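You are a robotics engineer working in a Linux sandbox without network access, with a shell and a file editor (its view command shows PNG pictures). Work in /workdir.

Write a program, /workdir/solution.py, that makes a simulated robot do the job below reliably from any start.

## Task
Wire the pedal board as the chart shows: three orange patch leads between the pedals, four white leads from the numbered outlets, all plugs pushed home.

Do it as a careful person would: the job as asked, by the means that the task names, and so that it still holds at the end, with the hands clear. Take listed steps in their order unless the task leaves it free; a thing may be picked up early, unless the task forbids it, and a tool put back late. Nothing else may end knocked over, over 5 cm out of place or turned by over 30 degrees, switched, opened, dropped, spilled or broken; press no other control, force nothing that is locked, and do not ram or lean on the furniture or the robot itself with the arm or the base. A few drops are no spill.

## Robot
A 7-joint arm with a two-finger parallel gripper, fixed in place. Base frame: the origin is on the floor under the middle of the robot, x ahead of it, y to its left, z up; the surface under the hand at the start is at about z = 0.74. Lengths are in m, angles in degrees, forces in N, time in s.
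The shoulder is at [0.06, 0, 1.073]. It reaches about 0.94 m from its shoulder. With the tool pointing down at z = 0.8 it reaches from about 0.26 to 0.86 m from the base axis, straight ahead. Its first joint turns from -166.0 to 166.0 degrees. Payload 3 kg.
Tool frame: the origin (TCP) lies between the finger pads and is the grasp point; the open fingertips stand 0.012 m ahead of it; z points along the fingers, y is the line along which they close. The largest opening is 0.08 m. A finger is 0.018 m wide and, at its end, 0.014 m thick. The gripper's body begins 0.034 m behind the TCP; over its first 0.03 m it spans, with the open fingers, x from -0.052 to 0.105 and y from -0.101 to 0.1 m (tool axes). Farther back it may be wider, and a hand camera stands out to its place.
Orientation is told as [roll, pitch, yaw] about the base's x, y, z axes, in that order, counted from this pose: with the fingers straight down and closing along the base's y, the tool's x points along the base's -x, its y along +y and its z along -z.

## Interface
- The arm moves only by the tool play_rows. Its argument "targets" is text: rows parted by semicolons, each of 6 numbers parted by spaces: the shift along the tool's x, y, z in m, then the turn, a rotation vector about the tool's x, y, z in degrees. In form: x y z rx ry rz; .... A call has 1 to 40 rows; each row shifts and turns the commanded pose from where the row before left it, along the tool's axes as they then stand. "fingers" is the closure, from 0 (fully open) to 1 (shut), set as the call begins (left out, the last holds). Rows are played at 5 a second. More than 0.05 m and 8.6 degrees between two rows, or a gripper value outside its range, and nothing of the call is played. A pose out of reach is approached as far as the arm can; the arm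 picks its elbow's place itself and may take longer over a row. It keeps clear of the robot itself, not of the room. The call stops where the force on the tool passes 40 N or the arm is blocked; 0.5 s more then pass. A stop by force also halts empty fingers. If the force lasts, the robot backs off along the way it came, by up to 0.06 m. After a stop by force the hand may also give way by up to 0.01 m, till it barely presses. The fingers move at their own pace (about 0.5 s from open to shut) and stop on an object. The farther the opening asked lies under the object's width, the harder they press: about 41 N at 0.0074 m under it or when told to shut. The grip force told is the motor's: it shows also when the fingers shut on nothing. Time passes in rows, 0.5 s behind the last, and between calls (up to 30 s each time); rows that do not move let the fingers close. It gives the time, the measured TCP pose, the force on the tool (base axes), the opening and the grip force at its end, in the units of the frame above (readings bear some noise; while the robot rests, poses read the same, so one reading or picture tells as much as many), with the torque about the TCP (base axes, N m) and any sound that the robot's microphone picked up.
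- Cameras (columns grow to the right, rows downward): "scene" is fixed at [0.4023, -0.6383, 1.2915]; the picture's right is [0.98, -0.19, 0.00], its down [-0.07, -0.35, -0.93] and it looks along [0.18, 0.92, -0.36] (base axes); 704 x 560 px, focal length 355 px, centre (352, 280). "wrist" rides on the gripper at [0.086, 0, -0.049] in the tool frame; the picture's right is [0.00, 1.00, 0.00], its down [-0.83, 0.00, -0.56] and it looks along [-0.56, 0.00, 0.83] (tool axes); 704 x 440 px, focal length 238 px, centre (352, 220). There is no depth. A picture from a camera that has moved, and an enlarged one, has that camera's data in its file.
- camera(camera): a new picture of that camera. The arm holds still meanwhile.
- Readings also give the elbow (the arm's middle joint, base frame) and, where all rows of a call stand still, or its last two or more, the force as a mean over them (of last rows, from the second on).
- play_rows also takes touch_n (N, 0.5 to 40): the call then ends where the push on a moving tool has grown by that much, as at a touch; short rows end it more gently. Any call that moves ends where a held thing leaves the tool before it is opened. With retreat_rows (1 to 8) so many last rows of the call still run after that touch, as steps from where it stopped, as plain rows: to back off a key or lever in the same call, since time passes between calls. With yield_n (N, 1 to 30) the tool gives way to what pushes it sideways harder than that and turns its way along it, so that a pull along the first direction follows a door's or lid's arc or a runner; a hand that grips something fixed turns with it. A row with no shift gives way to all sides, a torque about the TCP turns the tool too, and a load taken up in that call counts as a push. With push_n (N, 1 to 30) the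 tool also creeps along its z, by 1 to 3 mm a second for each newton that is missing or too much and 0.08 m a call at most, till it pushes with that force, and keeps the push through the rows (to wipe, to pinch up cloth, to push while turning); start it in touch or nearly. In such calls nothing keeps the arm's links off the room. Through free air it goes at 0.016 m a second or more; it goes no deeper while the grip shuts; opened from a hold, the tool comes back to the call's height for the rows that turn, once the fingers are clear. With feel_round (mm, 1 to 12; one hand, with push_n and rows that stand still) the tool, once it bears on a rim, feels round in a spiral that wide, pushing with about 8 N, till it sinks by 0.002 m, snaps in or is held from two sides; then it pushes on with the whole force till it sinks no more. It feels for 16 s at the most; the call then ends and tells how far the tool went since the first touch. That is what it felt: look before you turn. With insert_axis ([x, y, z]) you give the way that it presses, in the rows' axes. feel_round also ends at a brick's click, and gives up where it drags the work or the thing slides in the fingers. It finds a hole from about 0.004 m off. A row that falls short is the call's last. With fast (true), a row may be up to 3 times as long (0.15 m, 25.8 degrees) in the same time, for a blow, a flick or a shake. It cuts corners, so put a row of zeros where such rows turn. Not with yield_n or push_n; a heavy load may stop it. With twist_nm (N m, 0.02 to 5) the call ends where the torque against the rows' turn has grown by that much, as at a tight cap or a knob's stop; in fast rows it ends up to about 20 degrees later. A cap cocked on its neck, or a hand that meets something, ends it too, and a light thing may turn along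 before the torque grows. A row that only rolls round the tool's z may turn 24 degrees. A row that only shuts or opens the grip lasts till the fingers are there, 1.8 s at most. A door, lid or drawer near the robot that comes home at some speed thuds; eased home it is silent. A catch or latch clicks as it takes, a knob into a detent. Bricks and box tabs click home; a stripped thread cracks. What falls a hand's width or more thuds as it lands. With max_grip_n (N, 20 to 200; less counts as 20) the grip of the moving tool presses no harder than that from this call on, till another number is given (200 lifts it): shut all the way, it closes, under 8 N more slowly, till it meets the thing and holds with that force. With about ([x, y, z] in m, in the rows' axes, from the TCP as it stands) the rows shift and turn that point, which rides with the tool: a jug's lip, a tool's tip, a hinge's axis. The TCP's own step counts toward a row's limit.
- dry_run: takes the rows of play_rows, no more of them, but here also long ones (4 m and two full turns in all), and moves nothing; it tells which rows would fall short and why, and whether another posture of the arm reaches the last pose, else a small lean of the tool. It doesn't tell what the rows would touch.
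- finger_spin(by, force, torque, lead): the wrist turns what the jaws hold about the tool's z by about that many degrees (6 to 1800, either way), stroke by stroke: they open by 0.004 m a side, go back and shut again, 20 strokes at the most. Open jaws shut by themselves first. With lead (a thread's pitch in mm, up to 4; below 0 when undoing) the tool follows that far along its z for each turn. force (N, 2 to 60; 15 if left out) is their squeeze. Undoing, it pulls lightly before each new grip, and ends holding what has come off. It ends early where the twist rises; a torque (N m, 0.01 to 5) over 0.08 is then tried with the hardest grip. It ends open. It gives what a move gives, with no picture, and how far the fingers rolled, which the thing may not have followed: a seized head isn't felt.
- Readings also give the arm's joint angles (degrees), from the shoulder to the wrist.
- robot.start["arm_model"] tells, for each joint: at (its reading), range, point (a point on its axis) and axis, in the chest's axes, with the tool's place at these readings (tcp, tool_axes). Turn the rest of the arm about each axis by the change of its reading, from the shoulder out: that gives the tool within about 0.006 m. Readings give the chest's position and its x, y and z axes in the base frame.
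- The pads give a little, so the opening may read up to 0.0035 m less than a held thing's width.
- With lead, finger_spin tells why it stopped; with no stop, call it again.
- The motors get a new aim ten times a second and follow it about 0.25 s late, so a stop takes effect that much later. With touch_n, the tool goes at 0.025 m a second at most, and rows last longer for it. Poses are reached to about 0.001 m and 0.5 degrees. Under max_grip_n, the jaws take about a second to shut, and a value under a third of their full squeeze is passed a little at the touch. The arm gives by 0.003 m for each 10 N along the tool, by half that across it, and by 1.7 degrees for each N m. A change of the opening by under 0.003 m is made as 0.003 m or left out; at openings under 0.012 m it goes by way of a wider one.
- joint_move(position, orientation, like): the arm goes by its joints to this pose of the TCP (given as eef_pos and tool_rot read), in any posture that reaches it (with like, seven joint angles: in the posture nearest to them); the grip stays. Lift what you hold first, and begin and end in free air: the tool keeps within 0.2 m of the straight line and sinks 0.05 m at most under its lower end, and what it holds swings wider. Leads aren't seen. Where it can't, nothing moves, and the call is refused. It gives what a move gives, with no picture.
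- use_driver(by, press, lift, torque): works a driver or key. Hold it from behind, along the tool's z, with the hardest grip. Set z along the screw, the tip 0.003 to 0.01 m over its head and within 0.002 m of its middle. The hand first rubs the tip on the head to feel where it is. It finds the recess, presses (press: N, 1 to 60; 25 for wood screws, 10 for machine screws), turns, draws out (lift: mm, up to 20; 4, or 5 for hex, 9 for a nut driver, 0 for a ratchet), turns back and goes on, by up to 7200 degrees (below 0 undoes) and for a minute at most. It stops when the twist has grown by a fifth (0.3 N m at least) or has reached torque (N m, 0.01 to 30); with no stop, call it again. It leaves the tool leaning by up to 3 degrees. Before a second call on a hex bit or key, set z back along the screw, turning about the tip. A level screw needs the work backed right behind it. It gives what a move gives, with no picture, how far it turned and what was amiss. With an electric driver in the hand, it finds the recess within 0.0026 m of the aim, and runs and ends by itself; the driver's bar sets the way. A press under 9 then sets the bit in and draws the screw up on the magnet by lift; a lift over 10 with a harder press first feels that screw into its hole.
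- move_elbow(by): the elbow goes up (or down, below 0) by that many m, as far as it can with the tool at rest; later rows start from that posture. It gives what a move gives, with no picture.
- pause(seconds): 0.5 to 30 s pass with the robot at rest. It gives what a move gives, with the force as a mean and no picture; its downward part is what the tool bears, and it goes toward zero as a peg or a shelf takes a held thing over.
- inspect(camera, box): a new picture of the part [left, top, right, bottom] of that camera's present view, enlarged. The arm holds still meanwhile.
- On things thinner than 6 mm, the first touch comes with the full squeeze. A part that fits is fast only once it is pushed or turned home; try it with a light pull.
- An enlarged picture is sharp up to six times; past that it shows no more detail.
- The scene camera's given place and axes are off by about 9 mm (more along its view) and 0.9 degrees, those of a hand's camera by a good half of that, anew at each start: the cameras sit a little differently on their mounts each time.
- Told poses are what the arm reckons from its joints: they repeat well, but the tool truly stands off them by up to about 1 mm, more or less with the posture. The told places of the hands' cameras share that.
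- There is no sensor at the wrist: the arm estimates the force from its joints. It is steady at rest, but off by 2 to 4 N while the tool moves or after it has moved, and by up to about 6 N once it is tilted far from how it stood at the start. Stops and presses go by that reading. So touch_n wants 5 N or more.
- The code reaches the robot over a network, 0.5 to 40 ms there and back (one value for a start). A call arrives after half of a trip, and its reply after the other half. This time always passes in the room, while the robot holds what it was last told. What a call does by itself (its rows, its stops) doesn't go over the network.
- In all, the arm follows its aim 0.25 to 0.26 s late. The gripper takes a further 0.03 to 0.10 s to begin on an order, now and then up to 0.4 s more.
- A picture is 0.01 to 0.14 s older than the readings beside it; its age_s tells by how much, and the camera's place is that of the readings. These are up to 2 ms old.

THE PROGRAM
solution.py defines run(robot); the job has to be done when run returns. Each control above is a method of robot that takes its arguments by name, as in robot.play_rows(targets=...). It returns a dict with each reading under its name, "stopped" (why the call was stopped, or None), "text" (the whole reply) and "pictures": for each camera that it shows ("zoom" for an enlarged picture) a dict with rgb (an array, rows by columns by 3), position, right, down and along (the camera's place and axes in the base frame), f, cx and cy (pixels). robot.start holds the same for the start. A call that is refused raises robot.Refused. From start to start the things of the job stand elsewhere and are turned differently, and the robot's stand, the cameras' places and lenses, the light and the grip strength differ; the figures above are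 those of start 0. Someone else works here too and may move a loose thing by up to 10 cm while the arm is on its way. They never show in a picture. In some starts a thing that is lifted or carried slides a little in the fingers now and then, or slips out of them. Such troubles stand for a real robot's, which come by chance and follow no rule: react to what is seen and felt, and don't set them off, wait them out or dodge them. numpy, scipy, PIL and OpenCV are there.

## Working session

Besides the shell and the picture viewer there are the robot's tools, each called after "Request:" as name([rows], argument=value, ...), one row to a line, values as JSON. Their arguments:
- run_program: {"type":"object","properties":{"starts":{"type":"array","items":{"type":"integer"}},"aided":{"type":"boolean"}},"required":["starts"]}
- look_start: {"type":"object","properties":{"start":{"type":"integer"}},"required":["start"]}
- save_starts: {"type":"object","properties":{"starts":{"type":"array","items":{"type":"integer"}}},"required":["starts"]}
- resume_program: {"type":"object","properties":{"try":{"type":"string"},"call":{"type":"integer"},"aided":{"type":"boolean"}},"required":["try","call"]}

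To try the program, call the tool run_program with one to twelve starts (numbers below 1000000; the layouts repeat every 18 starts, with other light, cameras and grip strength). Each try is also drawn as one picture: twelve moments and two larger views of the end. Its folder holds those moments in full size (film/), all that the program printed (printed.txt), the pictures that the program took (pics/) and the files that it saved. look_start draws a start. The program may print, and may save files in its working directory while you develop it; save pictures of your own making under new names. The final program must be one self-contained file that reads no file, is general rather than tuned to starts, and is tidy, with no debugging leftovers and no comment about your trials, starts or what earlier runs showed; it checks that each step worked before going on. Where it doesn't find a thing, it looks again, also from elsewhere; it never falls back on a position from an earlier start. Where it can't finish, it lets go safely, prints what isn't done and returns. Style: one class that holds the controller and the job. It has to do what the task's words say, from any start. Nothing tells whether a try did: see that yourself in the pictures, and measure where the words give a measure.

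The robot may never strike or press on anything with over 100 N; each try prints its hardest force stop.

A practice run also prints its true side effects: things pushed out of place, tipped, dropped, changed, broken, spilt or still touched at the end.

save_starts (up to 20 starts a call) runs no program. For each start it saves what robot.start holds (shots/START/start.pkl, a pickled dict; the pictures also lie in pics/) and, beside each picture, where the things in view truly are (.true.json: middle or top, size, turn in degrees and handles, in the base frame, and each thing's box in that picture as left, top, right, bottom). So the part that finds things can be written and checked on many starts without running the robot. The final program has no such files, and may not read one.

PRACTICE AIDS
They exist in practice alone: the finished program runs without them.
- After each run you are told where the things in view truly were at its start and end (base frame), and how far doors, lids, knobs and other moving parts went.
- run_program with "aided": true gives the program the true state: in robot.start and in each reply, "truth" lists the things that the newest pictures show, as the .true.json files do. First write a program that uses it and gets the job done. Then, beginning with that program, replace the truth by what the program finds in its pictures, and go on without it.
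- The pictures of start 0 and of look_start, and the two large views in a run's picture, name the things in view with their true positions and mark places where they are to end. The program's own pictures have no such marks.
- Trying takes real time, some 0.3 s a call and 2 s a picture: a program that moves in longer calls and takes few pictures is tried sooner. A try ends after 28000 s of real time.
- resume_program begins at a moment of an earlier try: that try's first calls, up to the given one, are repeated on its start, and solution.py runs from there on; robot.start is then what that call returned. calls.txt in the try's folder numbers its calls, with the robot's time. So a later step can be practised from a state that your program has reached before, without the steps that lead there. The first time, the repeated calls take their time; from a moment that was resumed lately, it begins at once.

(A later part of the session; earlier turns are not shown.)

```bash
cd /workdir && cat src/50_grasp.py src/60_plug.py
```

```text
    # ------------------------------------------------------------------ taking a plug

    def stretch(self, position, axes):
        """How far the wrist is from the shoulder."""
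        wrist = position - 0.2104 * axes[:, 2] - self.to_board(self.shoulder, axes)[0]
        lengthwise = wrist @ axes[:, 2]
        return np.hypot(lengthwise, np.linalg.norm(wrist - lengthwise * axes[:, 2]) - 0.088)

    @staticmethod
    @functools.cache
    def hand_points(opening):
        """Points on the fingers and on the lower side of the hand, in the tool's frame."""
        x, share, z, side = grid([-0.0095, 0, 0.0095], np.linspace(0, 1, 5), np.linspace(FINGER_AHEAD, -0.03, 8), [-1, 1]).T
        thickness = np.interp(z, [-0.018, FINGER_AHEAD], [0.026, FINGER_THICK])
        body = [grid([-0.02, -0.01, 0, 0.01, 0.02], np.linspace(-0.1, 0.1, 41), [-0.036]),
                grid([-0.026, 0.026], np.linspace(-0.102, 0.102, 5), [-0.06]), grid([-0.053], [-0.035, 0, 0.035], [-0.044]),
                grid([0.097], [-0.02, 0.02], [-0.047]), grid([0.114], [-0.02, 0.02], [-0.07])]
        return np.vstack([np.column_stack([x, side * (opening / 2 + share * thickness), z])] + body)

    def headroom(self, position, axes, opening, from_above=True):
        """The least height of the hand above the board, the plugs in it and, for all but the fingers, the leads."""
        points = self.hand_points(opening)
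        x, y, z = (position + points @ axes.T).T
        ground = np.where(points[:, 2] > -0.033, -1.0, 0.012)
        for front, height in ((-0.01, 0.023), (-0.002, PEDAL_TOP + 0.001), (0.04, 0.09)):
            ground[(y > front) & (np.abs(x) < BOARD_HALF + 0.005)] = height
        for index in self.home:
            shape = PLUGS[SOCKET_KINDS[index]]
            radius = np.select([y > -2 * shape.half - 0.002, y > -shape.half - shape.boot - 0.006], [shape.radius, 0.004], -1) + 0.001
            near = (np.abs(x - SOCKET_X[index]) < radius) & (from_above | (z > SOCKET_Z - radius - 0.004))
            ground[near] = np.maximum(ground[near], SOCKET_Z + radius[near])
        return (z - ground).min()

    def socket_attitude(self, index, lean):
        """The tool's axes for pushing a plug into a socket, rolled as far as reach calls for."""
        side = np.sign(self.to_board(self.shoulder, np.eye(3))[0][0] - SOCKET_X[index])
        for roll in range(9):
            axes = attitude(0, lean, side * roll)
            if self.stretch(SOCKETS[index] - 0.015 * INTO, axes) < MAX_STRETCH:
                break
        return axes

    @staticmethod
    def standing(point, heading, lean):
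        """The pose in which the fingertips stand on the bench and close on a point that lies low over it."""
        slant = np.radians(lean)
        rise = FINGER_AHEAD * np.cos(slant) + FINGER_HALF_WIDTH * abs(np.sin(slant)) + 0.0003
        position = point - direction(heading) * (rise - MAP_Z) * np.tan(slant)
        return np.r_[position[:2], rise], attitude(heading, lean)

    def grasp_pose(self, plug, along, heading, lean):
        """The pose for closing on a place along a plug; it is raised as far as the plug is."""
        position, axes = self.standing(plug.at + along * direction(plug.heading), heading, lean)
        position[2] += max(0, plug.at[2] + along * np.sin(np.radians(plug.pitch)) - PLUGS[plug.kind].radius - 0.0015)
        return position, axes

    def clutter(self, bench, plug):
        """The places, one for each square millimetre, where other things than a plug and its cord cover a map."""
        shape, forward = PLUGS[plug.kind], direction(plug.heading)
        middle, sight = self.seen_at(bench, plug.at), bench.eye - plug.at
        widening = np.hypot(1, sight @ np.cross(forward, UP) / sight[2])
        others = (cv2.erode(bench.covered, None) > 0.6).astype(np.uint8)
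        for line, radius in ((plug.cord[:40], shape.cord + 0.001), (middle + np.outer([-shape.boot, 0], forward), 0.004),
                             (middle + np.outer([0.003 - shape.half, shape.half - 0.003], forward), shape.radius),
                             (middle + np.outer([0, shape.tip], forward), shape.pin)):
            cells = ((line[:, :2] - bench.corner[:2]) * [1, -1] / bench.cell * 16).round().astype(np.int32)
            cv2.polylines(others, [cells], False, 0, round(2 * (radius * widening + 0.001) / bench.cell) + 2, shift=4)
        stride = round(0.001 / bench.cell)
        spots = np.argwhere(others[::stride, ::stride])[:, ::-1] * [0.001, -0.001] + bench.corner[:2]
        return spots[np.linalg.norm(spots - plug.at[:2], axis=1) < 0.2]

    @staticmethod
    def area_in(spots, point, heading, back, ahead, half_width):
        """How many of the places lie in a rectangle that is laid along a heading."""
        x, y = direction(heading)[:2]
        along, sideways = np.array([[x, y], [y, -x]]) @ (spots - point[:2]).T
        return np.count_nonzero((along > back) & (along < ahead) & (np.abs(sideways) < half_width))

    def area_under(self, spots, point, heading, opening):
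        reach = FINGER_HALF_WIDTH + 0.0015
        return self.area_in(spots, point, heading, -reach, reach, opening / 2 + FINGER_THICK + 0.001)

    def plan_grasp(self, plug, spots, index):
        """The cheapest way to take a plug for a socket.  Where cords are in the way, the fingers land beside
        them and push them off on their way along the plug; where the hand lacks room, they close on it askew."""
        shape, forward = PLUGS[plug.kind], direction(plug.heading)
        spots = spots[np.linalg.norm(spots - plug.at[:2], axis=1) < 0.1]
        wide = 2 * shape.radius + 0.008
        ways = [(abs(along + 0.002) * 150 + tight * 200 + abs(skew) / 12, along, along, skew,
                 wide / np.cos(np.radians(skew)) + 2 * FINGER_HALF_WIDTH * np.tan(np.radians(abs(skew))) - tight)
                for along in (-0.002, 0.001, -0.005, -0.008) for tight in (0, 0.003) for skew in (0, -12, 12, -24, 24, -36, 36)]
        for place in np.arange(-0.06, shape.tip + 0.03, 0.003):
            opening = wide - 0.002 if abs(place) < shape.half + 0.012 else 0.013 if place < shape.tip + 0.012 else 0.002
            ways += [(2.5 + abs(place) * 60 + abs(along + 0.002) * 150, along, place, 0, opening) for along in (-0.002, -0.008)]
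        ways = sorted((cost + min(self.area_under(spots, plug.at + place * forward, plug.heading + skew, opening) / 6, 10),
                       along, place, plug.heading + skew, opening) for cost, along, place, skew, opening in ways)
        ahead = self.area_in(spots, plug.at, plug.heading, 0, shape.tip + 0.005, shape.radius + 0.005)
        behind = self.area_in(spots, plug.at, plug.heading, -0.05, 0, shape.radius + 0.005)
        crossed = min(ahead / 20, 2) + min(behind / 20, 2) + min(ahead / 15, behind / 15, 4)
        best = Record(cost=30, grasp=None)
        for lean in (0, 3, 6, 9, 12, 15, 18, 21, 24, -6, -12):
            short = self.stretch(SOCKETS[index] - 0.015 * INTO, self.socket_attitude(index, lean)) - MAX_STRETCH
            for cost, along, place, heading, opening in ways:
                cost += crossed + (lean / 15) ** 2 + max(short, 0) * 400
                if cost >= best.cost:
                    break
                if not HEADINGS[0] <= heading <= HEADINGS[1]:
                    continue
                grasp, landing = self.grasp_pose(plug, along, heading, lean), self.grasp_pose(plug, place, heading, lean)
                if (self.stretch(*grasp) < MAX_STRETCH + 0.003 and self.headroom(*landing, max(wide, opening)) > 0
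                        and self.headroom(*grasp, max(wide, opening), from_above=False) > 0):
                    back = shape.tip + 0.005 if ahead > 8 or place < along - 0.004 else 0.012
                    best = Record(cost=cost, lean=lean, grasp=grasp, landing=landing, opening=opening, wide=wide, back=back)
        return best

    def look_close(self, plug, aside):
        """Finds a plug again from close above; returns it with the view and what lies round it, or None."""
        self.look_down(np.array([plug.at[0] + aside, plug.at[1], 0.2]), -15)
        view = self.shoot_at(plug.at, 2.2)
        bench = self.map_bench([view], plug.at, (0.24, 0.2), 0.0005)
        for found in self.find_plugs(bench):
            if (found.kind == plug.kind and np.linalg.norm(found.at - plug.at) < 0.015
                    and abs(wrap(found.heading - plug.heading)) < 30):
                found.cord = self.trace_cord(bench, plug.kind, self.cord_end(bench, found), length=0.07)[0].trail
                return found, view, self.clutter(bench, found)
        return None

    def holding(self, kind):
        return -0.0036 < self.reading["finger_gap"] - 2 * PLUGS[kind].radius < 0.0005

    def let_go(self, opening=0.02, back=0.0):
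        """Opens the fingers a little, draws them back and rises clear of the board."""
        self.set_opening(max(opening, self.reading["finger_gap"] + 0.005))
        position, axes = self.aimed()
        low = position - back * direction(heading_of(-axes[:, 0]))
        self.travel((low, axes), (np.r_[low[:2], max(position[2] + 0.02, 0.1)], axes))

    def take(self, plug, index):
        """Grasps a plug that lies on the bench and lifts it; returns how it is held, or None."""
        found = self.look_close(plug, (0, -0.04, 0.04)[self.attempts["take", index] % 3])
        if found is None:
            return None
        plug, view, spots = found
        plan = self.plan_grasp(plug, spots, index)
        if plan.grasp is None:
            return None
        self.travel((plan.grasp[0] + 0.065 * UP, plan.grasp[1]), opening=plan.opening)
        plug = self.fit_lying([view, self.shoot_at(plug.at, 2.5)], plug)
        plan = self.plan_grasp(plug, spots, index)
        if plug.match < 0.25 or plan.grasp is None:
            return None
        position, axes = plan.landing
        self.move((position + 0.06 * UP, axes), (position + 0.03 * UP, axes), opening=plan.opening)
        self.move(plan.landing, touch_n=10)
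        if np.linalg.norm(plan.grasp[0] - position) > 0.001:
            self.set_opening(plan.wide)
            self.move(plan.grasp, touch_n=15)
        taken_at = self.pose()[0]
        self.set_opening(0)
        if not self.holding(plug.kind):
            self.let_go(plan.wide, max((taken_at - position) @ direction(plug.heading), 0))
            return None
        self.draw_out(plug.kind, plan.back)
        return Record(kind=plug.kind, at=(plug.at - taken_at) @ axes * [1, 0, 1], lean=plan.lean - plug.pitch)

    def draw_out(self, kind, back):
        """Draws a grasped plug backward from under what lies across its pin or hangs over it, and then up."""
        position, axes = self.aimed()
        forward = direction(heading_of(-axes[:, 0]))
        low = position - back * forward + 0.005 * UP
        tip = low + PLUGS[kind].tip * forward
        overhung = any(abs(SOCKET_X[index] - tip[0]) < 0.025 for index in self.home)
        low[1] -= max(tip[1] + (0.06 if overhung else 0.02), 0)
        self.move((low, axes), (np.r_[low[:2], CARRY_Z], axes), step=0.02)

    # ------------------------------------------------------------------ freeing a plug

    def plan_tug(self, plug, other, index):
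        """Where to pinch a plug's cord and where to drag it, so that the plug comes to lie in the open."""
        shape, spots = PLUGS[plug.kind], self.clutter(self.bench, plug)
        jitter = np.random.default_rng(self.attempts.total())
        pinches = []
        for number, (x, y, heading) in enumerate(plug.cord[:30]):
            point, run = np.array([x, y, 0.0]), 0.005 * number
            for skew in (0, -25, 25):
                facing = wrap(heading + skew + (180 if abs(wrap(heading + skew)) > 90 else 0))
                cost = self.area_under(spots, point, facing, 0.014) / 4 + 25 * run + abs(skew) / 20 + jitter.random()
                pinches += [(cost + abs(lean) / 15, run, tuple(point), facing, lean, heading + 180) for lean in (0, 12, 24)]
        for _, run, point, facing, lean, heading in sorted(pinches):
            point = np.array(point)
            pinch = self.standing(point, facing, lean)
            if facing > HEADINGS[0] and self.stretch(*pinch) < MAX_STRETCH and self.headroom(*pinch, 0.014) > 0:
                break
        else:
            return None
        best = None
        for way, distance in itertools.product(range(80, 281, 25), (0.04, 0.065, 0.09)):
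            goal = point + distance * direction(way)
            trailing = heading_of(plug.at - goal)
            laid = Record(kind=plug.kind, heading=trailing, pitch=0.0,
                          at=goal + (run + shape.boot) * direction(trailing) + shape.radius * UP)
            release = self.standing(goal, np.clip(facing + np.clip(wrap(trailing - heading), -45, 45), HEADINGS[0], 90), lean)
            taut = other.socket is not None and np.linalg.norm(goal - other.at) > CORD_LENGTH - run - 0.03
            if taut or goal[1] < -0.28 or max(abs(goal[0]), abs(laid.at[0])) > BOARD_HALF or self.headroom(*release, 0.014) <= 0:
                continue
            cost = self.plan_grasp(laid, spots, index).cost + 20 * max(laid.at[1] + 0.1, 0) + 1.5 * jitter.random()
            cost += self.area_in(spots, point, way, 0, distance + 0.01, 0.014) / 60
            if best is None or cost < best.cost:
                best = Record(cost=cost, pinch=pinch, release=release)
        return best

    def tug(self, plug, other, index):
        """Drags a plug that cannot be taken where it lies to a better place, by its cord."""
        plan = self.plan_tug(plug, other, index)
        if plan is None:
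            return
        position, axes = plan.pinch
        self.travel((position + 0.12 * UP, axes), (position + 0.06 * UP, axes), opening=0.014)
        self.move((position + 0.03 * UP, axes))
        self.move(plan.pinch, touch_n=10)
        self.set_opening(0)
        self.move((position + 0.014 * UP, axes))
        if self.move((plan.release[0] + 0.014 * UP, plan.release[1]), touch_n=7):
            self.move((plan.release[0] + 0.005 * UP, plan.release[1]))
        self.let_go(0.014)

    # ------------------------------------------------------------------ plugging in

    def carry(self, held, *poses):
        """Moves with a plug in the hand and tells whether it is still there."""
        return self.holding(held.kind) and self.travel(*poses, step=0.04) and self.holding(held.kind)

    def shoot_held(self, held):
        position, axes = self.pose()
        return self.shoot_at(position + axes @ held.at, 3.2)

    def line_up(self, held, index):
        """Brings a plug before a socket and measures both; returns how it is held and the socket's place."""
        shape = PLUGS[held.kind]
        level = self.socket_attitude(index, held.lean)
        if not self.carry(held, (np.array([SOCKET_X[index], -0.092 - shape.half, CARRY_Z]), attitude(0, min(held.lean, 4)))):
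            return None
        view = self.shoot_held(held)
        pixel = self.spot_socket(view, index, 0.003)
        socket = SOCKETS[index] if pixel is None else cast(view, pixel, SOCKETS[index], INTO)
        views = [self.from_tool(view)]
        near = socket - (shape.tip + 0.022) * INTO - level @ held.at
        if not self.carry(held, (np.r_[near[:2], CARRY_Z - 0.008] - 0.012 * INTO, level), (near, level)):
            return None
        views.append(self.from_tool(self.shoot_held(held)))
        return self.fit_held(views, held), socket

    def depth(self, held):
        """How far the held plug's tip is past the sockets' face."""
        position, axes = self.pose()
        return (position + axes @ held.at)[1] + PLUGS[held.kind].tip

    def press(self, position, axes, overruns):
        """Presses toward the board, step by step past a place, until a plug snaps; then eases off."""
        for overrun in overruns:
            self.move((position + overrun * INTO, axes), touch_n=38)
            if self.snapped or self.force()[1] < -37:
                break
        self.move((np.array([position[0], self.pose()[0][1] - 0.0005, position[2]]), axes))

    def shove(self, index):
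        """With the fingers loosely round a plug in its socket, grips its boot and presses its body from behind."""
        shape = PLUGS[SOCKET_KINDS[index]]
        axes = self.aimed()[1]
        behind = SOCKETS[index] - 2 * shape.half * INTO - axes @ [-FINGER_HALF_WIDTH, 0, 0.007]
        behind[1] -= 0.005 * max(axes[1, 2], 0)
        self.move((behind - 0.005 * INTO, axes))
        self.before_shove(index)
        self.set_opening(0)
        self.press(behind, axes, np.arange(0.002, 0.0141, 0.003))

    def before_shove(self, index):
        pass

    def push_in(self, held, index, socket):
        """Feeds a plug into its socket and pushes until it snaps; returns 'home', 'stuck' or 'missed'."""
        shape = PLUGS[held.kind]
        pin = shape.tip - shape.half
        axes = self.socket_attitude(index, held.lean)
        mouth = socket - shape.tip * INTO - axes @ held.at
        self.move((mouth - 0.012 * INTO, axes), (mouth - 0.004 * INTO, axes), step=0.01)
        mouth = mouth - 0.7 * (self.pose()[0] - self.aimed()[0]) * [1, 0, 1]
        self.snapped = False
        for _ in range(3):
            if self.move((mouth + (0.004 + 0.3 * pin) * INTO, axes), touch_n=12) or self.force()[1] < -7:
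                break
        if self.depth(held) < 0.002:
            return "missed"
        self.press(mouth + pin * INTO, axes, (0.003, 0.006, 0.008))
        if not self.snapped:
            self.set_opening(2 * shape.radius + 0.005)
            self.shove(index)
        return "home" if self.snapped else "stuck"

    def insert(self, held, index):
        """Pushes the plug that is in the hand home in a socket and lets go of it; tells whether that worked."""
        outcome = "missed"
        for right, up in ((0, 0), (0, 0), (0, 1.5), (0, -1.5), (1.5, 0), (-1.5, 0)):
            lined = self.line_up(held, index)
            if lined is None:
                break
            held, socket = lined
            outcome = self.push_in(held, index, socket + np.array([right, 0, up]) / 1000)
            if outcome != "missed":
                break
            position, axes = self.aimed()
            self.move((position - 0.025 * INTO, axes))
        self.let_go(2 * PLUGS[held.kind].radius + 0.006)
        if outcome == "home":
            self.home.add(index)
        return outcome == "home"

    def plug_in(self, plug, index):
        held = self.take(plug, index)
        if held is None or not self.insert(held, index):
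            return False
        vars(plug).update(vars(self.seated(index)))
        return True

    def pull_out(self, index):
        """Draws a plug out of its socket; returns how it is held, or None."""
        plug = self.seated(index)
        shape = PLUGS[plug.kind]
        lean = next((lean for lean in range(0, 16, 3) if self.stretch(plug.at, self.socket_attitude(index, lean)) < MAX_STRETCH), 15)
        axes = self.socket_attitude(index, lean)
        held = Record(kind=plug.kind, at=np.array([0, 0, 0.006]), lean=lean)
        position = plug.at - axes @ held.at
        self.travel((position + 0.1 * UP, axes), (position + 0.03 * UP, axes), opening=2 * shape.radius + 0.006)
        self.move((position, axes), touch_n=10)
        self.set_opening(0)
        for back in (0.004, 0.008, 0.012, shape.tip - shape.half + 0.02):
            self.move((position - back * INTO, axes), touch_n=38)
        if not self.holding(plug.kind):
            self.let_go()
            return None
        self.home.discard(index)
        return held
```

```bash
cd /workdir && cat src/70_job.py devjob.py off.py solution.py overs.py; cat tmp/v.py tmp/brief.py
```

```text
    # ------------------------------------------------------------------ choosing the next step

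    def covering(self, wire, lead):
        """How badly a wire's loop will lie on the plugs of the other leads once it is made."""
        left, right = SOCKET_X[list(wire)]
        half, across = (right - left) / 2, np.sin(np.linspace(-1.4, 1.4, 121))
        loop = np.column_stack([left + half * (1 + across),
                                -0.04 - (0.165 - 0.3 * half) * (1 - np.abs(across) ** (0.16 / half))])
        gaps = np.array([np.linalg.norm(loop - end.at[:2], axis=1).min() for other in self.leads if other is not lead
                         for end in other.ends if end.socket is None])
        return self.harm * np.exp(-(gaps / 0.016) ** 2).sum() + 80 * half

    def outermost(self, x):
        """Whether a plug that lies there is out of the way of all wires."""
        used = SOCKET_X[np.ravel(self.wires)]
        return not used.min() - 0.025 < x < used.max() + 0.025

    def first_end_cost(self, lead, wire, plug, other, index):
        """What it costs to begin a wire with that plug and socket.  The other plug is pushed along toward the
        board, the more so the more the lead's two halves are closed up on the way."""
        side, shift = np.sign(other.at[0] - plug.at[0]), SOCKET_X[index] - plug.at[0]
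        closing, opening = max(side * shift, 0), max(-side * shift, 0)
        lands = other.at[0] + side * (0.012 + 0.6 * closing - 0.3 * opening)
        blocked = np.exp(-((SOCKET_X[list(self.home) + [index]] - lands) / 0.022) ** 2).sum()
        cost = 5 * blocked * (1 - ramp(opening, 0.06, 0.12)) + 35 * closing + 8 * opening
        if (index == wire[0]) != (side > 0):
            cost += 5
            if self.outermost(lands) and side * SOCKET_X[index] > 0:
                return cost + 3
        return cost + self.covering(wire, lead)

    def assign(self):
        """Pairs each lead with its wire: the one that it is plugged into, else a near one."""
        pairs = [(lead, wire) for lead in self.leads for wire in self.wires if any(end.socket in wire for end in lead.ends)]
        for kind in PLUGS:
            leads = [lead for lead in self.leads if lead.kind == kind and all(end.socket is None for end in lead.ends)]
            wires = [wire for wire in self.wires if SOCKET_KINDS[wire[0]] == kind and self.home.isdisjoint(wire)]
            gaps = np.subtract.outer([lead.ends[0].at[0] + lead.ends[1].at[0] for lead in leads],
                                     [SOCKET_X[list(wire)].sum() for wire in wires])
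            pairs += [(leads[row], wires[column]) for row, column in zip(*linear_sum_assignment(gaps ** 2))]
        return pairs

    def steps(self):
        """All that could be done next, as (cost, what, socket, plug, the lead's other plug)."""
        for lead, wire in self.assign():
            begun = not self.home.isdisjoint(wire)
            for plug, other in (lead.ends, lead.ends[::-1]):
                if plug.socket is not None:
                    continue
                spots = self.clutter(self.bench, plug)
                for index in set(wire) - self.home:
                    if not begun:
                        cost = self.first_end_cost(lead, wire, plug, other, index)
                    else:
                        cost = self.covering(wire, lead) if self.outermost(plug.at[0]) else -30
                    if plug.match > 0:
                        doubt = 20 * max(0.65 - plug.match, 0)
                        yield cost + doubt + self.plan_grasp(plug, spots, index).cost, "take", index, plug, other
                    else:
                        yield cost + 9, "look", index, plug, other
                    yield cost + (11 if begun else 16), "tug", index, plug, other
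                    if begun:
                        yield cost + 22, "swap", index, plug, other

    def next_step(self):
        return min(self.steps(), key=lambda step: step[0] + 4 * self.attempts[step[1:3]], default=(0, "look", None, None, None))

    # ------------------------------------------------------------------ the job

    def work(self):
        self.survey_board()
        self.wires = [(1, 7), (2, 3), (4, 6), (5, 10), (9, 11), (12, 13), (8, 14)]
        eye = (0, -0.17)
        while len(self.home) < 14 and self.attempts.total() < 26:
            self.look_over(*eye)
            _, what, index, plug, other = self.next_step()
            eye = (0, -0.17)
            if what == "take":
                self.plug_in(plug, index)
            elif what == "tug":
                self.tug(plug, other, index)
            elif what == "swap":
                held = self.pull_out(other.socket)
                if held is not None:
                    self.insert(held, index)
            else:
                aside = (0.07, -0.07, 0)[self.attempts[what, index] % 3]
                eye = (np.clip(aside + (0 if plug is None else plug.at[0]), -0.25, 0.25), -0.2)
            self.attempts[what, index] += 1
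        self.look_over()
import sys,time,pickle,json,os,inspect; sys.path.insert(0,'/workdir')
from core import *
import core
np.set_printoptions(precision=2,suppress=True,linewidth=200)
SKIP=('time','eef_pos','tool_rot','contact_force','moment','finger_gap','grip_force','joint angles','elbow','chest position','chest axes','mean force',"joints allow a turn about the tool's z of",'stops so far')
def fp(p): return '%s(%.0f,%.0f,%.1f|%.0f%s m%.2f)'%(p.kind[:2],*(p.at*1e3),p.heading,',%.0f'%p.pitch if p.pitch else '',p.match) if getattr(p,'socket',None) is None else 'S%d'%p.socket
def fh(h): return 'held(%.1f,%.1f,%.1f lean %.1f m%.2f)'%(*(h.at*1e3),h.lean,getattr(h,'match',0))
def caller(skip):
    f=sys._getframe(2)
    while f.f_code.co_name in skip: f=f.f_back
    return f.f_code.co_name
class Spy:
    def __init__(s,robot): s.r=robot; s.start=robot.start; s.truth=None; s.Refused=robot.Refused
    def __getattr__(s,n):
        def call(**k):
            r=getattr(s.r,n)(**k)
            if n in('camera','inspect'): s.truth=r.get('truth')
            return r
        return call
class Dev(PedalBoardJob):
    KEEP=('home','leads','wires','dheld','dplug','dindex','attempts')
    def __init__(s,robot):
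        super().__init__(Spy(robot)); s.t0=time.time(); s.f=open('log.txt','w'); s.nshot=0
    def say(s,*a):
        print(*a,file=s.f,flush=True)
    def play(s,rows,goal,opening=None,**o):
        t=time.time(); ok=super().play(rows,goal,opening=opening,**o); r=s.reading
        p,R=s.pose()
        extra=[l[:60] for l in r['text'].split('\n') if l.split(':')[0] not in SKIP]
        s.say('    [%s] t%.0f n%d'%(caller(('move','travel','set_opening','play','carry','look_down')),r['time'],len(rows)),'at',(p*1e3).round(1),'err',((p-goal[0])*1e3).round(1),'%.1f'%np.degrees(Rotation.from_matrix(R@goal[1].T).magnitude()),'F',s.force().round(0),'gap %.1f'%(r['finger_gap']*1e3),'q4 %.0f'%r['joint angles'][3],*([o] if o else []),*extra,'r%.0f'%(time.time()-t))
        return ok
    def shoot(s,box=None):
        v=super().shoot(box); who=caller(('shoot_at','shoot_held','<listcomp>'))
        rec=dict(picture=v.picture,who=who,board=s.board.copy(),mount=s.mount.copy(),truth=s.robot.truth or [],reading={k:x for k,x in s.reading.items() if k not in('pictures','truth')},
                 state=pickle.dumps({k:x for k,x in s.__dict__.items() if k in s.KEEP}))
        pickle.dump(rec,open('s%03d.pkl'%s.nshot,'wb')); s.say('    shot',s.nshot,who); s.nshot+=1
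        return v
    def survey_board(s):
        r=super().survey_board(); s.say('SURVEY',r,s.board*[1e3,1e3,1e3,1],s.mount[:3]*1e3,np.degrees(s.mount[3:])); return r
    def look_over(s,*a):
        n=s.nshot; super().look_over(*a); s.say('OVER s%d'%n,' '.join('%s-%s:%.0f'%(fp(l.ends[0]),fp(l.ends[1]),l.trace) for l in s.leads))
    def next_step(s):
        t=time.time(); r=super().next_step(); s.dindex=r[2]
        s.say('STEP',r[1],r[3] and fp(r[3]),'->',r[2],'cost %.1f'%r[0],'s%d'%s.nshot,'cpu %.1f'%(time.time()-t)); return r
    def plug_in(s,plug,index):
        r=super().plug_in(plug,index); s.say('RESULT',index,r,'t %.0f real %.0f'%(s.reading['time'],time.time()-s.t0)); return r
    def look_close(s,plug,*a):
        r=super().look_close(plug,*a); s.say('  close',r and fp(r[0])); return r
    def fit_lying(s,*a,**k):
        r=super().fit_lying(*a,**k); s.say('  lying',fp(r)); return r
    def plan_grasp(s,p,*a):
        r=super().plan_grasp(p,*a)
        if caller(())=='take': s.say('  plan',r.grasp and 'cost %.1f lean %d skew %.0f slide %.0f open %.0f back %.0f'%(r.cost,r.lean,wrap(heading_of(-r.grasp[1][:,0])-p.heading),(r.grasp[0]-r.landing[0])@direction(p.heading)*1e3,r.opening*1e3,r.back*1e3))
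        return r
    def plan_tug(s,*a):
        r=super().plan_tug(*a); s.say('  tug',r and 'cost %.1f from %s %.0f to %s %.0f'%(r.cost,(r.pinch[0]*1e3).round(),heading_of(-r.pinch[1][:,0]),(r.release[0]*1e3).round(),heading_of(-r.release[1][:,0]))); return r
    def take(s,*a):
        r=super().take(*a); s.dheld=r; s.say('  take',r and fh(r),'gap %.1f'%(s.reading['finger_gap']*1e3)); return r
    def line_up(s,held,index):
        r=super().line_up(held,index)
        s.say('  lined',r and (fh(r[0]),((r[1]-SOCKETS[index])*1e3).round(1).tolist()))
        if r: s.dheld=r[0]
        return r
    def push_in(s,held,index,socket):
        r=super().push_in(held,index,socket); p,R=s.pose(); s.say('  push',r,'tip',((p+R@held.at+PLUGS[held.kind].tip*INTO-socket)*1e3).round(1)); return r
    def before_shove(s,index):
        s.say('  shove s%d'%s.nshot); s.shoot_at(SOCKETS[index]-0.015*INTO,3.2)
    def pull_out(s,index):
        r=super().pull_out(index); s.say('  pull',index,r is not None); return r
    def let_go(s,*a):
        super().let_go(*a)
        if caller(())=='insert': s.shoot_at(SOCKETS[s.dindex]-0.015*INTO,3.2)
import sys; sys.path.insert(0,'/workdir')
from devjob import *
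from mont import mont
from PIL import Image
import glob,os
_start=pickle.load(open('/workdir/shots/0/start.pkl','rb'))
class Off(PedalBoardJob):
    harm=8
    def say(s,*a): print(*a)
def load(run,i,cls=Off):
    f=glob.glob(f'/workdir/runs/*{run}/s{i:03d}.pkl'); f.sort()
    rec=pickle.load(open(f[-1],'rb'))
    j=cls(Record(start=_start)); j.board=rec['board']; j.mount=rec['mount']; j.reading=rec['reading']; j.aim=j.measured_in_base()
    j.__dict__.update(pickle.loads(rec['state']))
    j.who=rec['who']
    return j,j.view_of(rec['picture'])
def ortho(v,z=0.004,cell=0.001,box=(-.38,.38,-.38,0.0),im=None):
    return rectify(v,v.rgb if im is None else im,np.array([box[0],box[3],z]),cell*ALONG,-cell*INTO,(int((box[1]-box[0])/cell),int((box[3]-box[2])/cell)))
def draw_plug(j,v,im,kind,at,axis,held=False,col=(0,255,0),scale=1):
    pts,_,_=j.outline(kind,held); s=unit(np.cross(axis,v.at-at)); F=np.stack([axis,np.cross(s,axis),s])
    for p in project(v,at+pts@F): cv2.circle(im,(int(round(((p[0]+.5)*scale-.5)*16)),int(round(((p[1]+.5)*scale-.5)*16))),20,col,-1,cv2.LINE_AA,4)
def held_pose(j,h):
    p,R=j.pose(); a=np.radians(h.lean); return p+R@h.at,R@np.array([-np.cos(a),np.radians(getattr(h,'skew',0)),np.sin(a)])
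def axis_of(pl):
    a=np.radians(pl.pitch); return direction(np.float64(pl.heading))*np.cos(a)+UP*np.sin(a)
def crop(im,c,w,h):
    return cv2.getRectSubPix(im,(w,h),(float(c[0]),float(c[1])))
def show(b,plugs=(),scale=1,txt=True):
    im=np.clip((b.image-8)*120/np.median(b.image[...,2]),0,255).astype(np.uint8)
    if scale!=1: im=cv2.resize(im,None,fx=scale,fy=scale)
    px=lambda p: tuple(int(round(t)) for t in (p[:2]-b.corner[:2])*[1,-1]/b.cell*scale)
    for k,p in enumerate(plugs):
        g=PLUGS[p.kind]; d=direction(np.float64(p.heading)); c=(255,0,255) if p.kind=='patch' else (0,200,0)
        cv2.line(im,px(p.at),px(p.at+g.tip*d),c,1); cv2.circle(im,px(p.at),2,c,-1)
        if txt: cv2.putText(im,'%s'%(getattr(p,'label',None) or '%.2f'%p.match),px(p.at+[0.006,0,0]),0,0.4,(255,255,0),1)
    return im
def truth_plugs(j,run,i):
    f=sorted(glob.glob(f'/workdir/runs/*{run}/s{i:03d}.pkl'))[-1]; rec=pickle.load(open(f,'rb'))
    return [(t['name'].split()[0],j.to_board(np.array(t['centre']),np.eye(3))[0],wrap(t['yaw']-180-j.board[3]),t.get('tilt')) for t in rec.get('truth',[]) if 'plug' in t['name']]
import sys; sys.path.insert(0,'/workdir')
from devjob import *
START=int(os.getcwd().split('start')[-1])
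class D(Dev):
    harm=(12,4)[START%2]
    def survey_board(s):
        r=super().survey_board()
        s.travel((np.array([0,-0.10,0.17]),attitude(0,20))); s.say('CHART s%d'%s.nshot); s.shoot_at(np.array([0,0.16,0.16]),1.7)
        return r
    def seats(s):
        s.say('SEATS s%d'%s.nshot,sorted(s.home))
        for x in (-0.19,-0.07,0.07,0.19):
            s.travel((np.array([x,-0.04,0.13]),attitude(0,0))); s.shoot_at(np.array([x,-0.02,SOCKET_Z]),2.2)
def run(robot):
    j=D(robot); j.work(); j.say('DONE',len(j.home),dict(j.attempts)); j.seats()
    for i in ((2,6),(10,11),(12,9))[START%3]:
        if i in j.home:
            h=j.pull_out(i); j.dindex=i
            if h is not None: j.shoot_held(h); j.say('  again',j.insert(h,i))
    print('done',len(j.home))
import sys,re; sys.path.insert(0,'/workdir')
from off import *
def overs(run):
    d=sorted(glob.glob(f'/workdir/runs/*{run}'))[-1]; L=open(d+'/log.txt').read()
    return [int(x) for x in re.findall(r'OVER s(\d+)',L)]
def bench_of(run,n):
    V=[load(run,i)[1] for i in (n,n+1,n+2)]; j=load(run,n)[0]
    return j,j.map_bench(V,(0,-0.2),(0.84,0.44),0.001)
if __name__=='__main__':
    ims=[]; sc=float(sys.argv[1]); cols=int(sys.argv[2])
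    for a in sys.argv[3:]:
        run,ks=a.split(':'); O=overs(run)
        for k in (range(len(O)) if ks=='all' else eval('['+ks+']')):
            j,v=load(run,O[k]); im=ortho(v,z=0.005,box=(-.38,.38,-.35,0.04))
            im=np.clip(im*(125/np.median(im[60:300,100:660])),0,255).astype(np.uint8)
            im=cv2.resize(im,None,fx=sc,fy=sc,interpolation=cv2.INTER_AREA); cv2.putText(im,'%s #%d s%d'%(run[9:],k,O[k]),(4,im.shape[0]-6),0,0.45,(255,255,0),1); ims.append(im)
    mont(ims,'/workdir/tmp/a.png',cols)
import sys; sys.path.insert(0,'/workdir')
from off import *
# usage: v.py scale cols run:i,j ...
sc=float(sys.argv[1]); cols=int(sys.argv[2]); ims=[]
for a in sys.argv[3:]:
    run,ks=a.split(':')
    for k in eval('['+ks+']'):
        j,v=load(run,k); im=cv2.resize(v.rgb,None,fx=sc*704/v.rgb.shape[1],fy=sc*704/v.rgb.shape[1],interpolation=cv2.INTER_AREA)
        cv2.putText(im,'%s s%d %s'%(run[9:],k,j.who),(4,im.shape[0]-6),0,0.45,(255,255,0),1); ims.append(im)
mont(ims,'/workdir/tmp/a.png',cols)
import re,sys,glob
for r in sys.argv[1:]:
  for d in sorted(glob.glob('runs/'+r)):
    out=[];k=-1
    for l in open(d+'/log.txt'):
        if l.startswith('OVER'): k+=1
        if l.startswith('STEP'): m=re.match(r'STEP (\w+) (\S+).* -> (\w+)',l); out.append('#%d%s%s'%(k,m.group(1)[:2].replace('ta',':'),m.group(3)))
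        if l.startswith('RESULT'): out[-1]+='' if 'True' in l else 'X'
        if l.startswith('  close None'): out[-1]+='c'
        if l.startswith('  plan None'): out[-1]+='p'
        if l.startswith('  lined None'): out[-1]+='d'
        if l.startswith('  shove'): out[-1]+='h'
        if l.startswith('  push m'): out[-1]+='m'
        if l.startswith('  push s'): out[-1]+='s'
        if 'stopped' in l and 'touch_n' not in l and out: out[-1]+='!'
        if 'thud' in l and out: out[-1]+='T'
        if l.startswith('DONE'): break
    print(d[14:],' '.join(out))
```

View /workdir/start0/pics/000_scene.png

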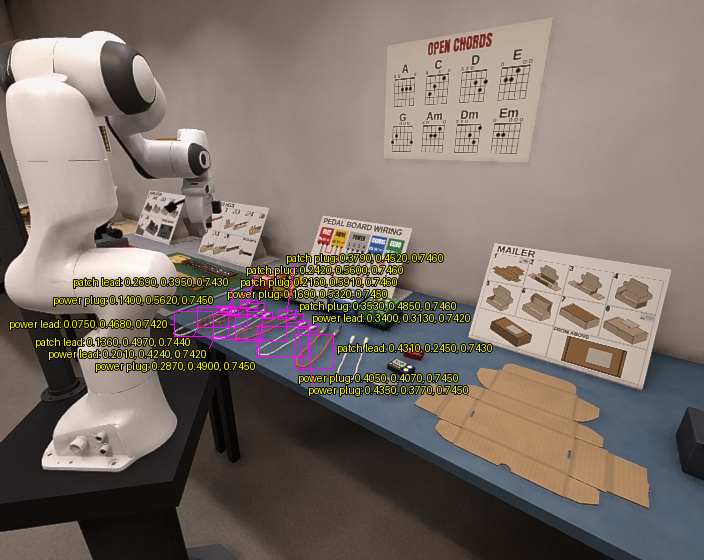

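```bash
cd /workdir && python3 tmp/brief.py '010_*' && python3 overs.py 0.46 4 010_start57:all
```

```text
54 #0:13 #1:12 #2:9 #3:11 #4:5 #5:10 #6:6 #7:4 #8:2 #9:3 #10:1 #11:7 #12:14 #13:8X #14tu8 #15tu8 #16tu8 #17sw8!m!mmmmm #18:14hsX #19:8mmmmmmX #20:14hsX #21lo14 #22:8mmmmmmX #23:14hsX #24lo14 #25:8mmmmmmX
55 #0:12 #1:13 #2:2 #3:3 #4:6 #5:4 #6:11 #7:9 #8:14 #9:10 #10:5 #11:8 #12:1 #13tu7 #14tu7 #15tu7 #16sw7 #17tu7 #18sw7 #19tu7 #20:7cX #21sw7 #22tu7 #23:7cX #24sw7 #25tu7
56 #0:2 #1:3hsX #2lo3 #3tu3T #4tu3! #5tu3 #6sw3 #7tu3 #8sw3 #9tu3!!! #10lo3 #11lo3 #12sw3 #13tu3!!! #14:3cX #15:13hsX #16sw3! #17:3cX #18tu3 #19:12hsX #20sw3 #21tu3!!! #22:3cX #23:3cX #24:9X #25:11X
57 #0:2 #1:3h #2:13 #3:12 #4:11 #5:9 #6:6 #7:4 #8:1h #9:10 #10:5 #11:14 #12:8 #13:7
58 #0:12 #1:13 #2:2h #3:3 #4:4 #5:6 #6:14 #7:10h #8:5 #9:11 #10:9X #11tu9 #12:9X #13tu9 #14tu9 #15:9mmmmmmX #16:9mmmmmmX #17:9mmmmmmX #18:9mmmmmmX #19sw9 #20tu9 #21:9mmmmmmX #22sw9 #23tu9 #24:9hsX #25sw9
59 #0:3 #1:2 #2:13 #3:12h #4:4 #5:6 #6:9 #7tu11 #8lo11 #9lo11 #10tu11 #11lo11 #12tu11 #13lo11 #14sw11 #15tu11T #16lo11 #17sw11 #18tu11 #19lo11 #20sw11 #21tu11 #22lo11 #23sw11 #24tu11 #25lo11
60 #0:3 #1:2 #2:1 #3:11 #4:9 #5:5 #6:10 #7:4X #8:7 #9:4X #10:4X #11:6hsX #12tu4 #13lo13 #14:13X #15:13X #16:12X #17:13X #18:12X #19:13ThsX #20:12!X #21lo13 #22:12!X #23tu13 #24:13hsX #25:12!X
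61 #0:13 #1:12 #2:11 #3:9 #4:6 #5:4 #6:3 #7:2 #8:10hsX #9:5h #10:14 #11tu10! #12tu8 #13tu10 #14tu10 #15:10cX #16sw10mhs #17:8 #18:1 #19tu7 #20:7cX #21tu7 #22tu7 #23sw7!m!d #24:1X #25lo10
62 #0:12h #1:13 #2:2 #3:3h #4:4 #5:6 #6:14 #7:8 #8:11 #9:9 #10:5 #11:10 #12:1 #13tu7 #14:7cX #15lo7 #16lo7 #17tu7 #18lo7 #19tu7 #20lo7 #21:7cX #22sw7! #23tu7 #24lo7 #25:7cX
65 #0:2 #1lo3 #2tu3 #3:3h #4:13 #5:12 #6:9 #7:11 #8:5 #9:10!dX #10:10 #11:1 #12lo7 #13tu7 #14:7cX #15:7cX #16:7cX #17tu7 #18lo7 #19tu7 #20sw7!d #21:6!X #22:6!X #23:4!X #24:6!!X #25:4!X
68 #0:13 #1:12 #2:11 #3:9 #4:2 #5:3 #6:6 #7:4 #8:10 #9:5 #10:14 #11tu8 #12:1 #13:7 #14tu8 #15:8
71 #0:2hsX #1:6hsX #2:2hsX #3:11hsX #4:13hsX #5:6hsX #6:3hsX #7:4hsX #8:4X #9:10hsX #10:5hsX #11:2hsX #12:3hsX #13:12hsX #14:4X #15:1hsX #16:13hsX #17:12hsX #18:9cX #19:10hsX #20:14hsX #21:13hsX #22:5hsX #23:14hsX #24:12hsX #25:4X
```

View /workdir/tmp/a.png

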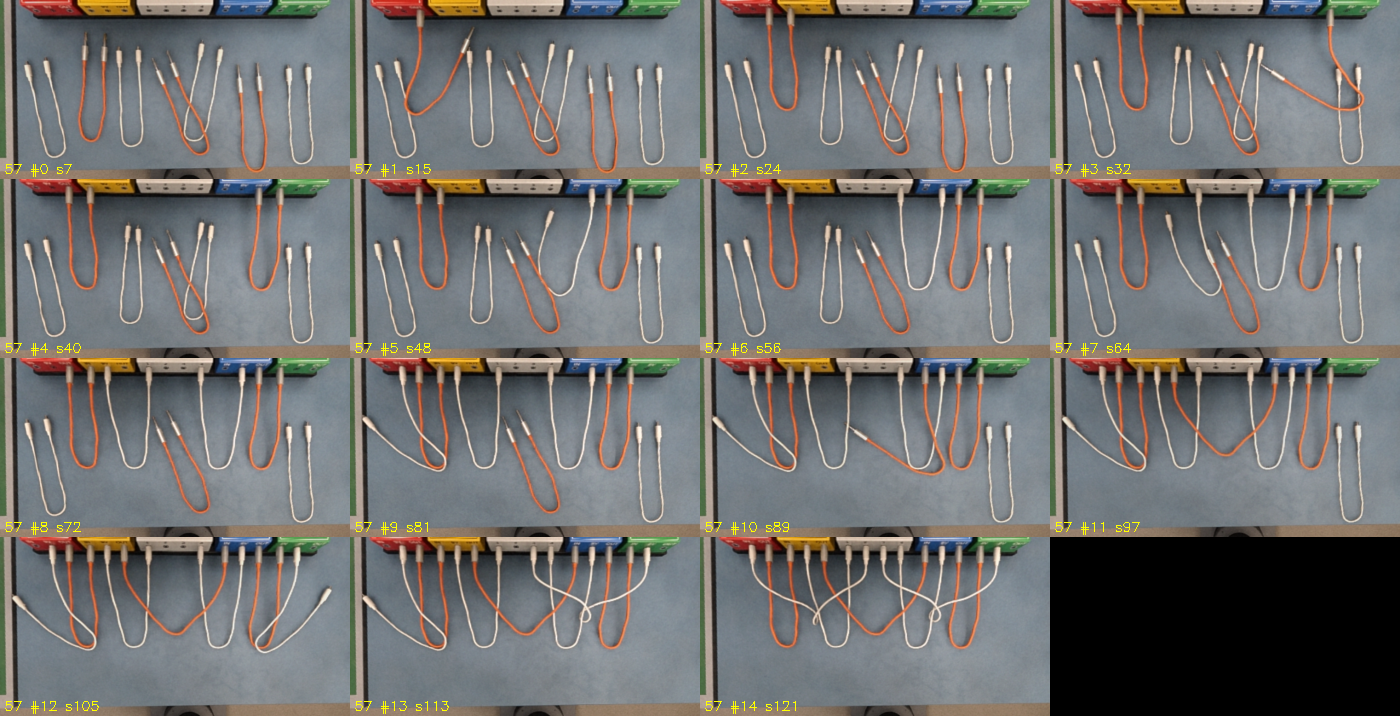

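```bash
cd /workdir && python3 overs.py 0.6 3 010_start54:0 010_start55:0 010_start56:0 010_start57:0 010_start58:0 010_start59:0 010_start60:0 010_start61:0 010_start62:0 010_start65:0 010_start68:0 010_start71:0 && cp tmp/a.png tmp/b.png && grep -h CHART runs/010_*/log.txt | tr '\n' ' '; python3 tmp/v.py 0.66 3 010_start54:6 010_start55:6 010_start56:6 010_start57:6 010_start58:6 010_start59:6 010_start60:6 010_start61:6 010_start62:6 010_start65:6 010_start68:6 010_start71:6
```

```text
CHART s5 CHART s5 CHART s5 CHART s6 CHART s5 CHART s5 CHART s8 CHART s5 CHART s5 CHART s5 CHART s5 CHART s4 
```

View /workdir/tmp/b.png

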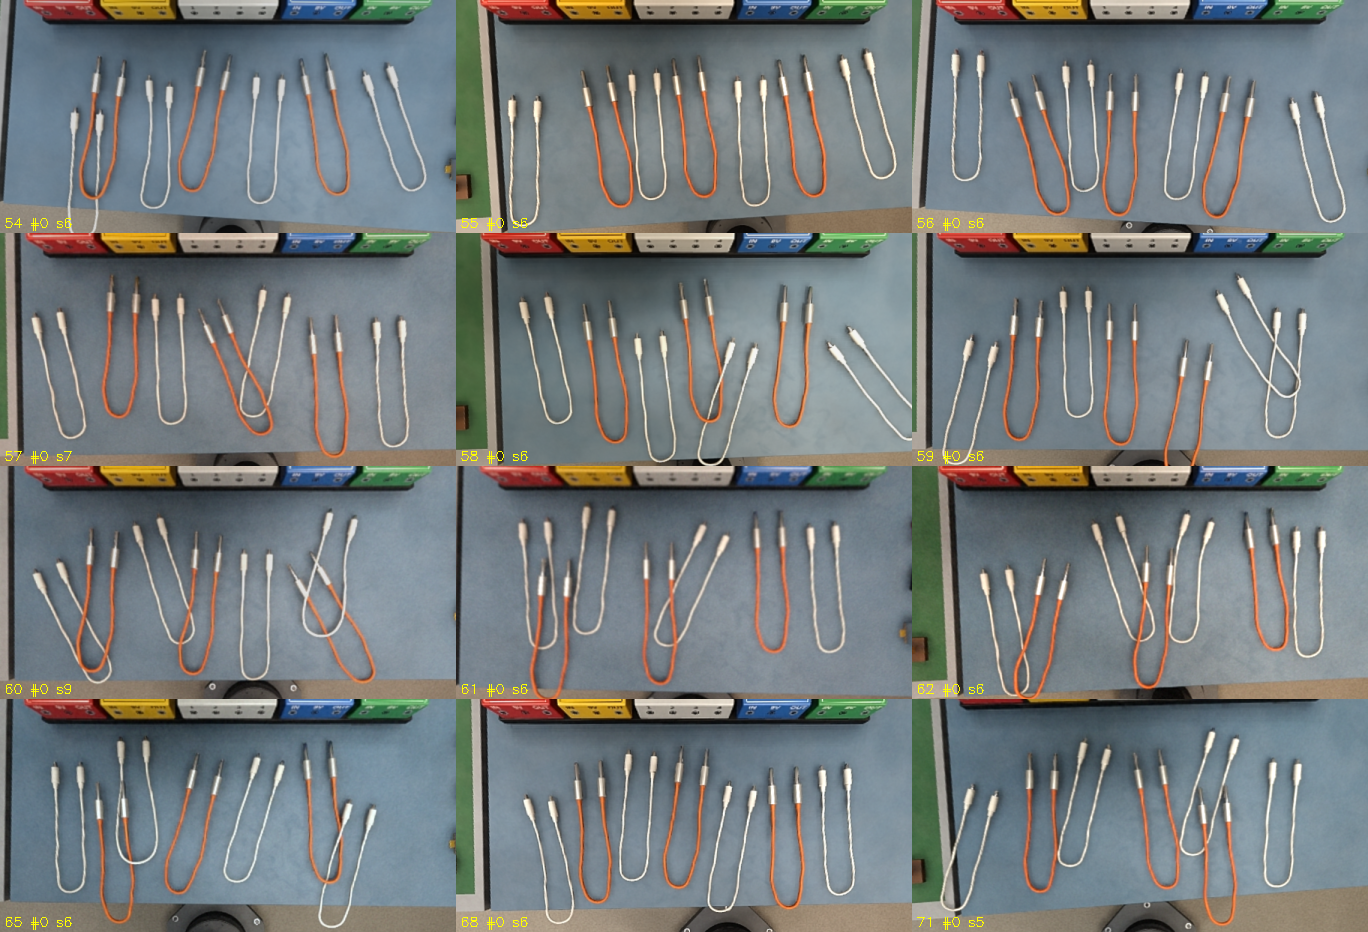

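View /workdir/tmp/a.png

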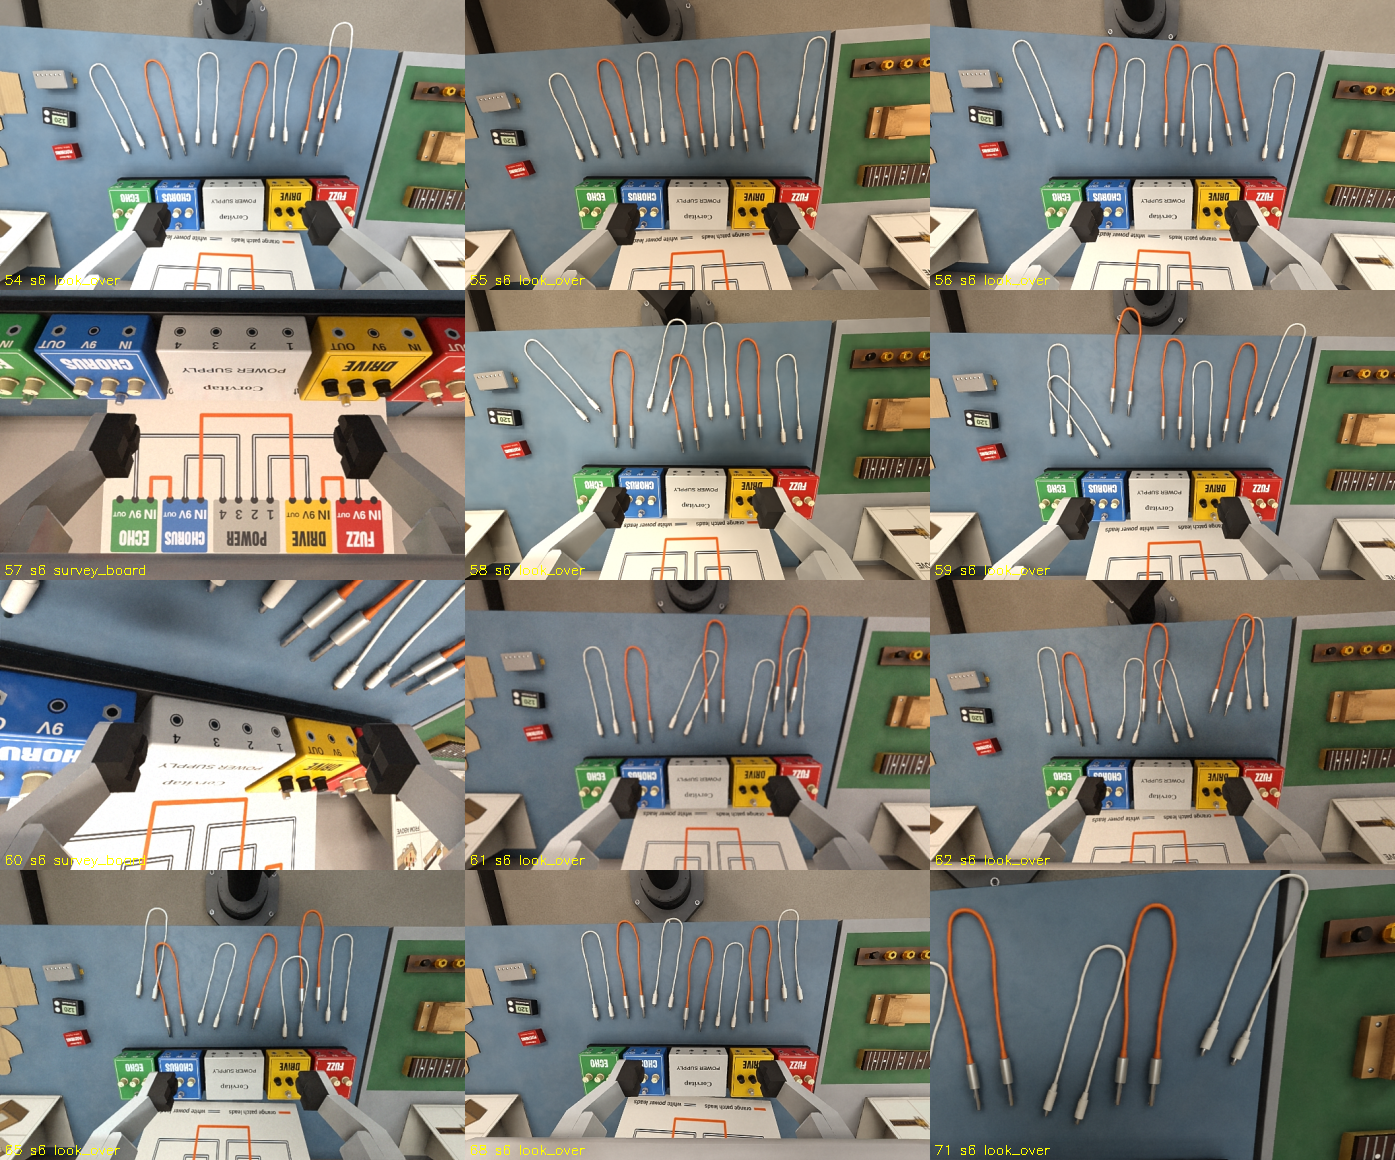

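```bash
cd /workdir && python3 tmp/v.py 0.66 3 010_start54:5 010_start55:5 010_start56:5 010_start57:6 010_start58:5 010_start59:5 010_start60:8 010_start61:5 010_start62:5 010_start65:5 010_start68:5 010_start71:4; grep -h SURVEY runs/010_*/log.txt; ls runs/010_start71 | head -20; cat runs/010_start71/printed.txt | head -30
```

```text
SURVEY True [438.05 514.2  741.33 318.78] [-2.3   0.53  4.74] [0.23 0.02 0.61]
SURVEY True [343.89 615.84 740.38 311.2 ] [-3.95 -3.68 -0.19] [-0.3   0.18  0.06]
SURVEY True [393.67 634.69 739.18 318.19] [-0.08 -2.71 -2.15] [-0.04 -0.07  0.33]
SURVEY True [434.58 523.6  740.74 314.05] [-2.32  1.14 -8.91] [ 0.15  0.36 -0.47]
SURVEY True [382.4  518.16 740.19 312.95] [ 3.76 -0.3  -1.03] [-0.11 -0.07 -0.02]
SURVEY True [500.44 589.91 739.55 315.08] [ 3.23 -6.33  0.11] [-0.12  0.42  0.09]
SURVEY True [433.73 577.55 739.71 314.79] [-4.38  4.16 -0.76] [ 0.15 -0.33 -0.17]
SURVEY True [787.33  41.56 740.25 271.15] [-4.23 -0.11 -0.71] [-0.06  0.42  0.39]
SURVEY True [376.05 516.19 740.42 312.14] [-0.84 -0.34 -8.14] [ 0.58 -0.11 -0.17]
SURVEY True [531.34 462.76 741.65 315.82] [-1.99 -2.17 -6.63] [ 0.25 -0.21  0.33]
SURVEY True [406.37 662.45 740.46 313.92] [ -2.83   0.86 -10.89] [-0.25  0.06 -0.3 ]
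SURVEY False [542.03 519.56 740.   311.  ] [0. 0. 0.] [0. 0. 0.]
calls.txt
film
film.png
log.txt
pics
printed.txt
s000.pkl
s001.pkl
s002.pkl
s003.pkl
s004.pkl
s005.pkl
s006.pkl
s007.pkl
s008.pkl
s009.pkl
s010.pkl
s011.pkl
s012.pkl
s013.pkl
done 0
```

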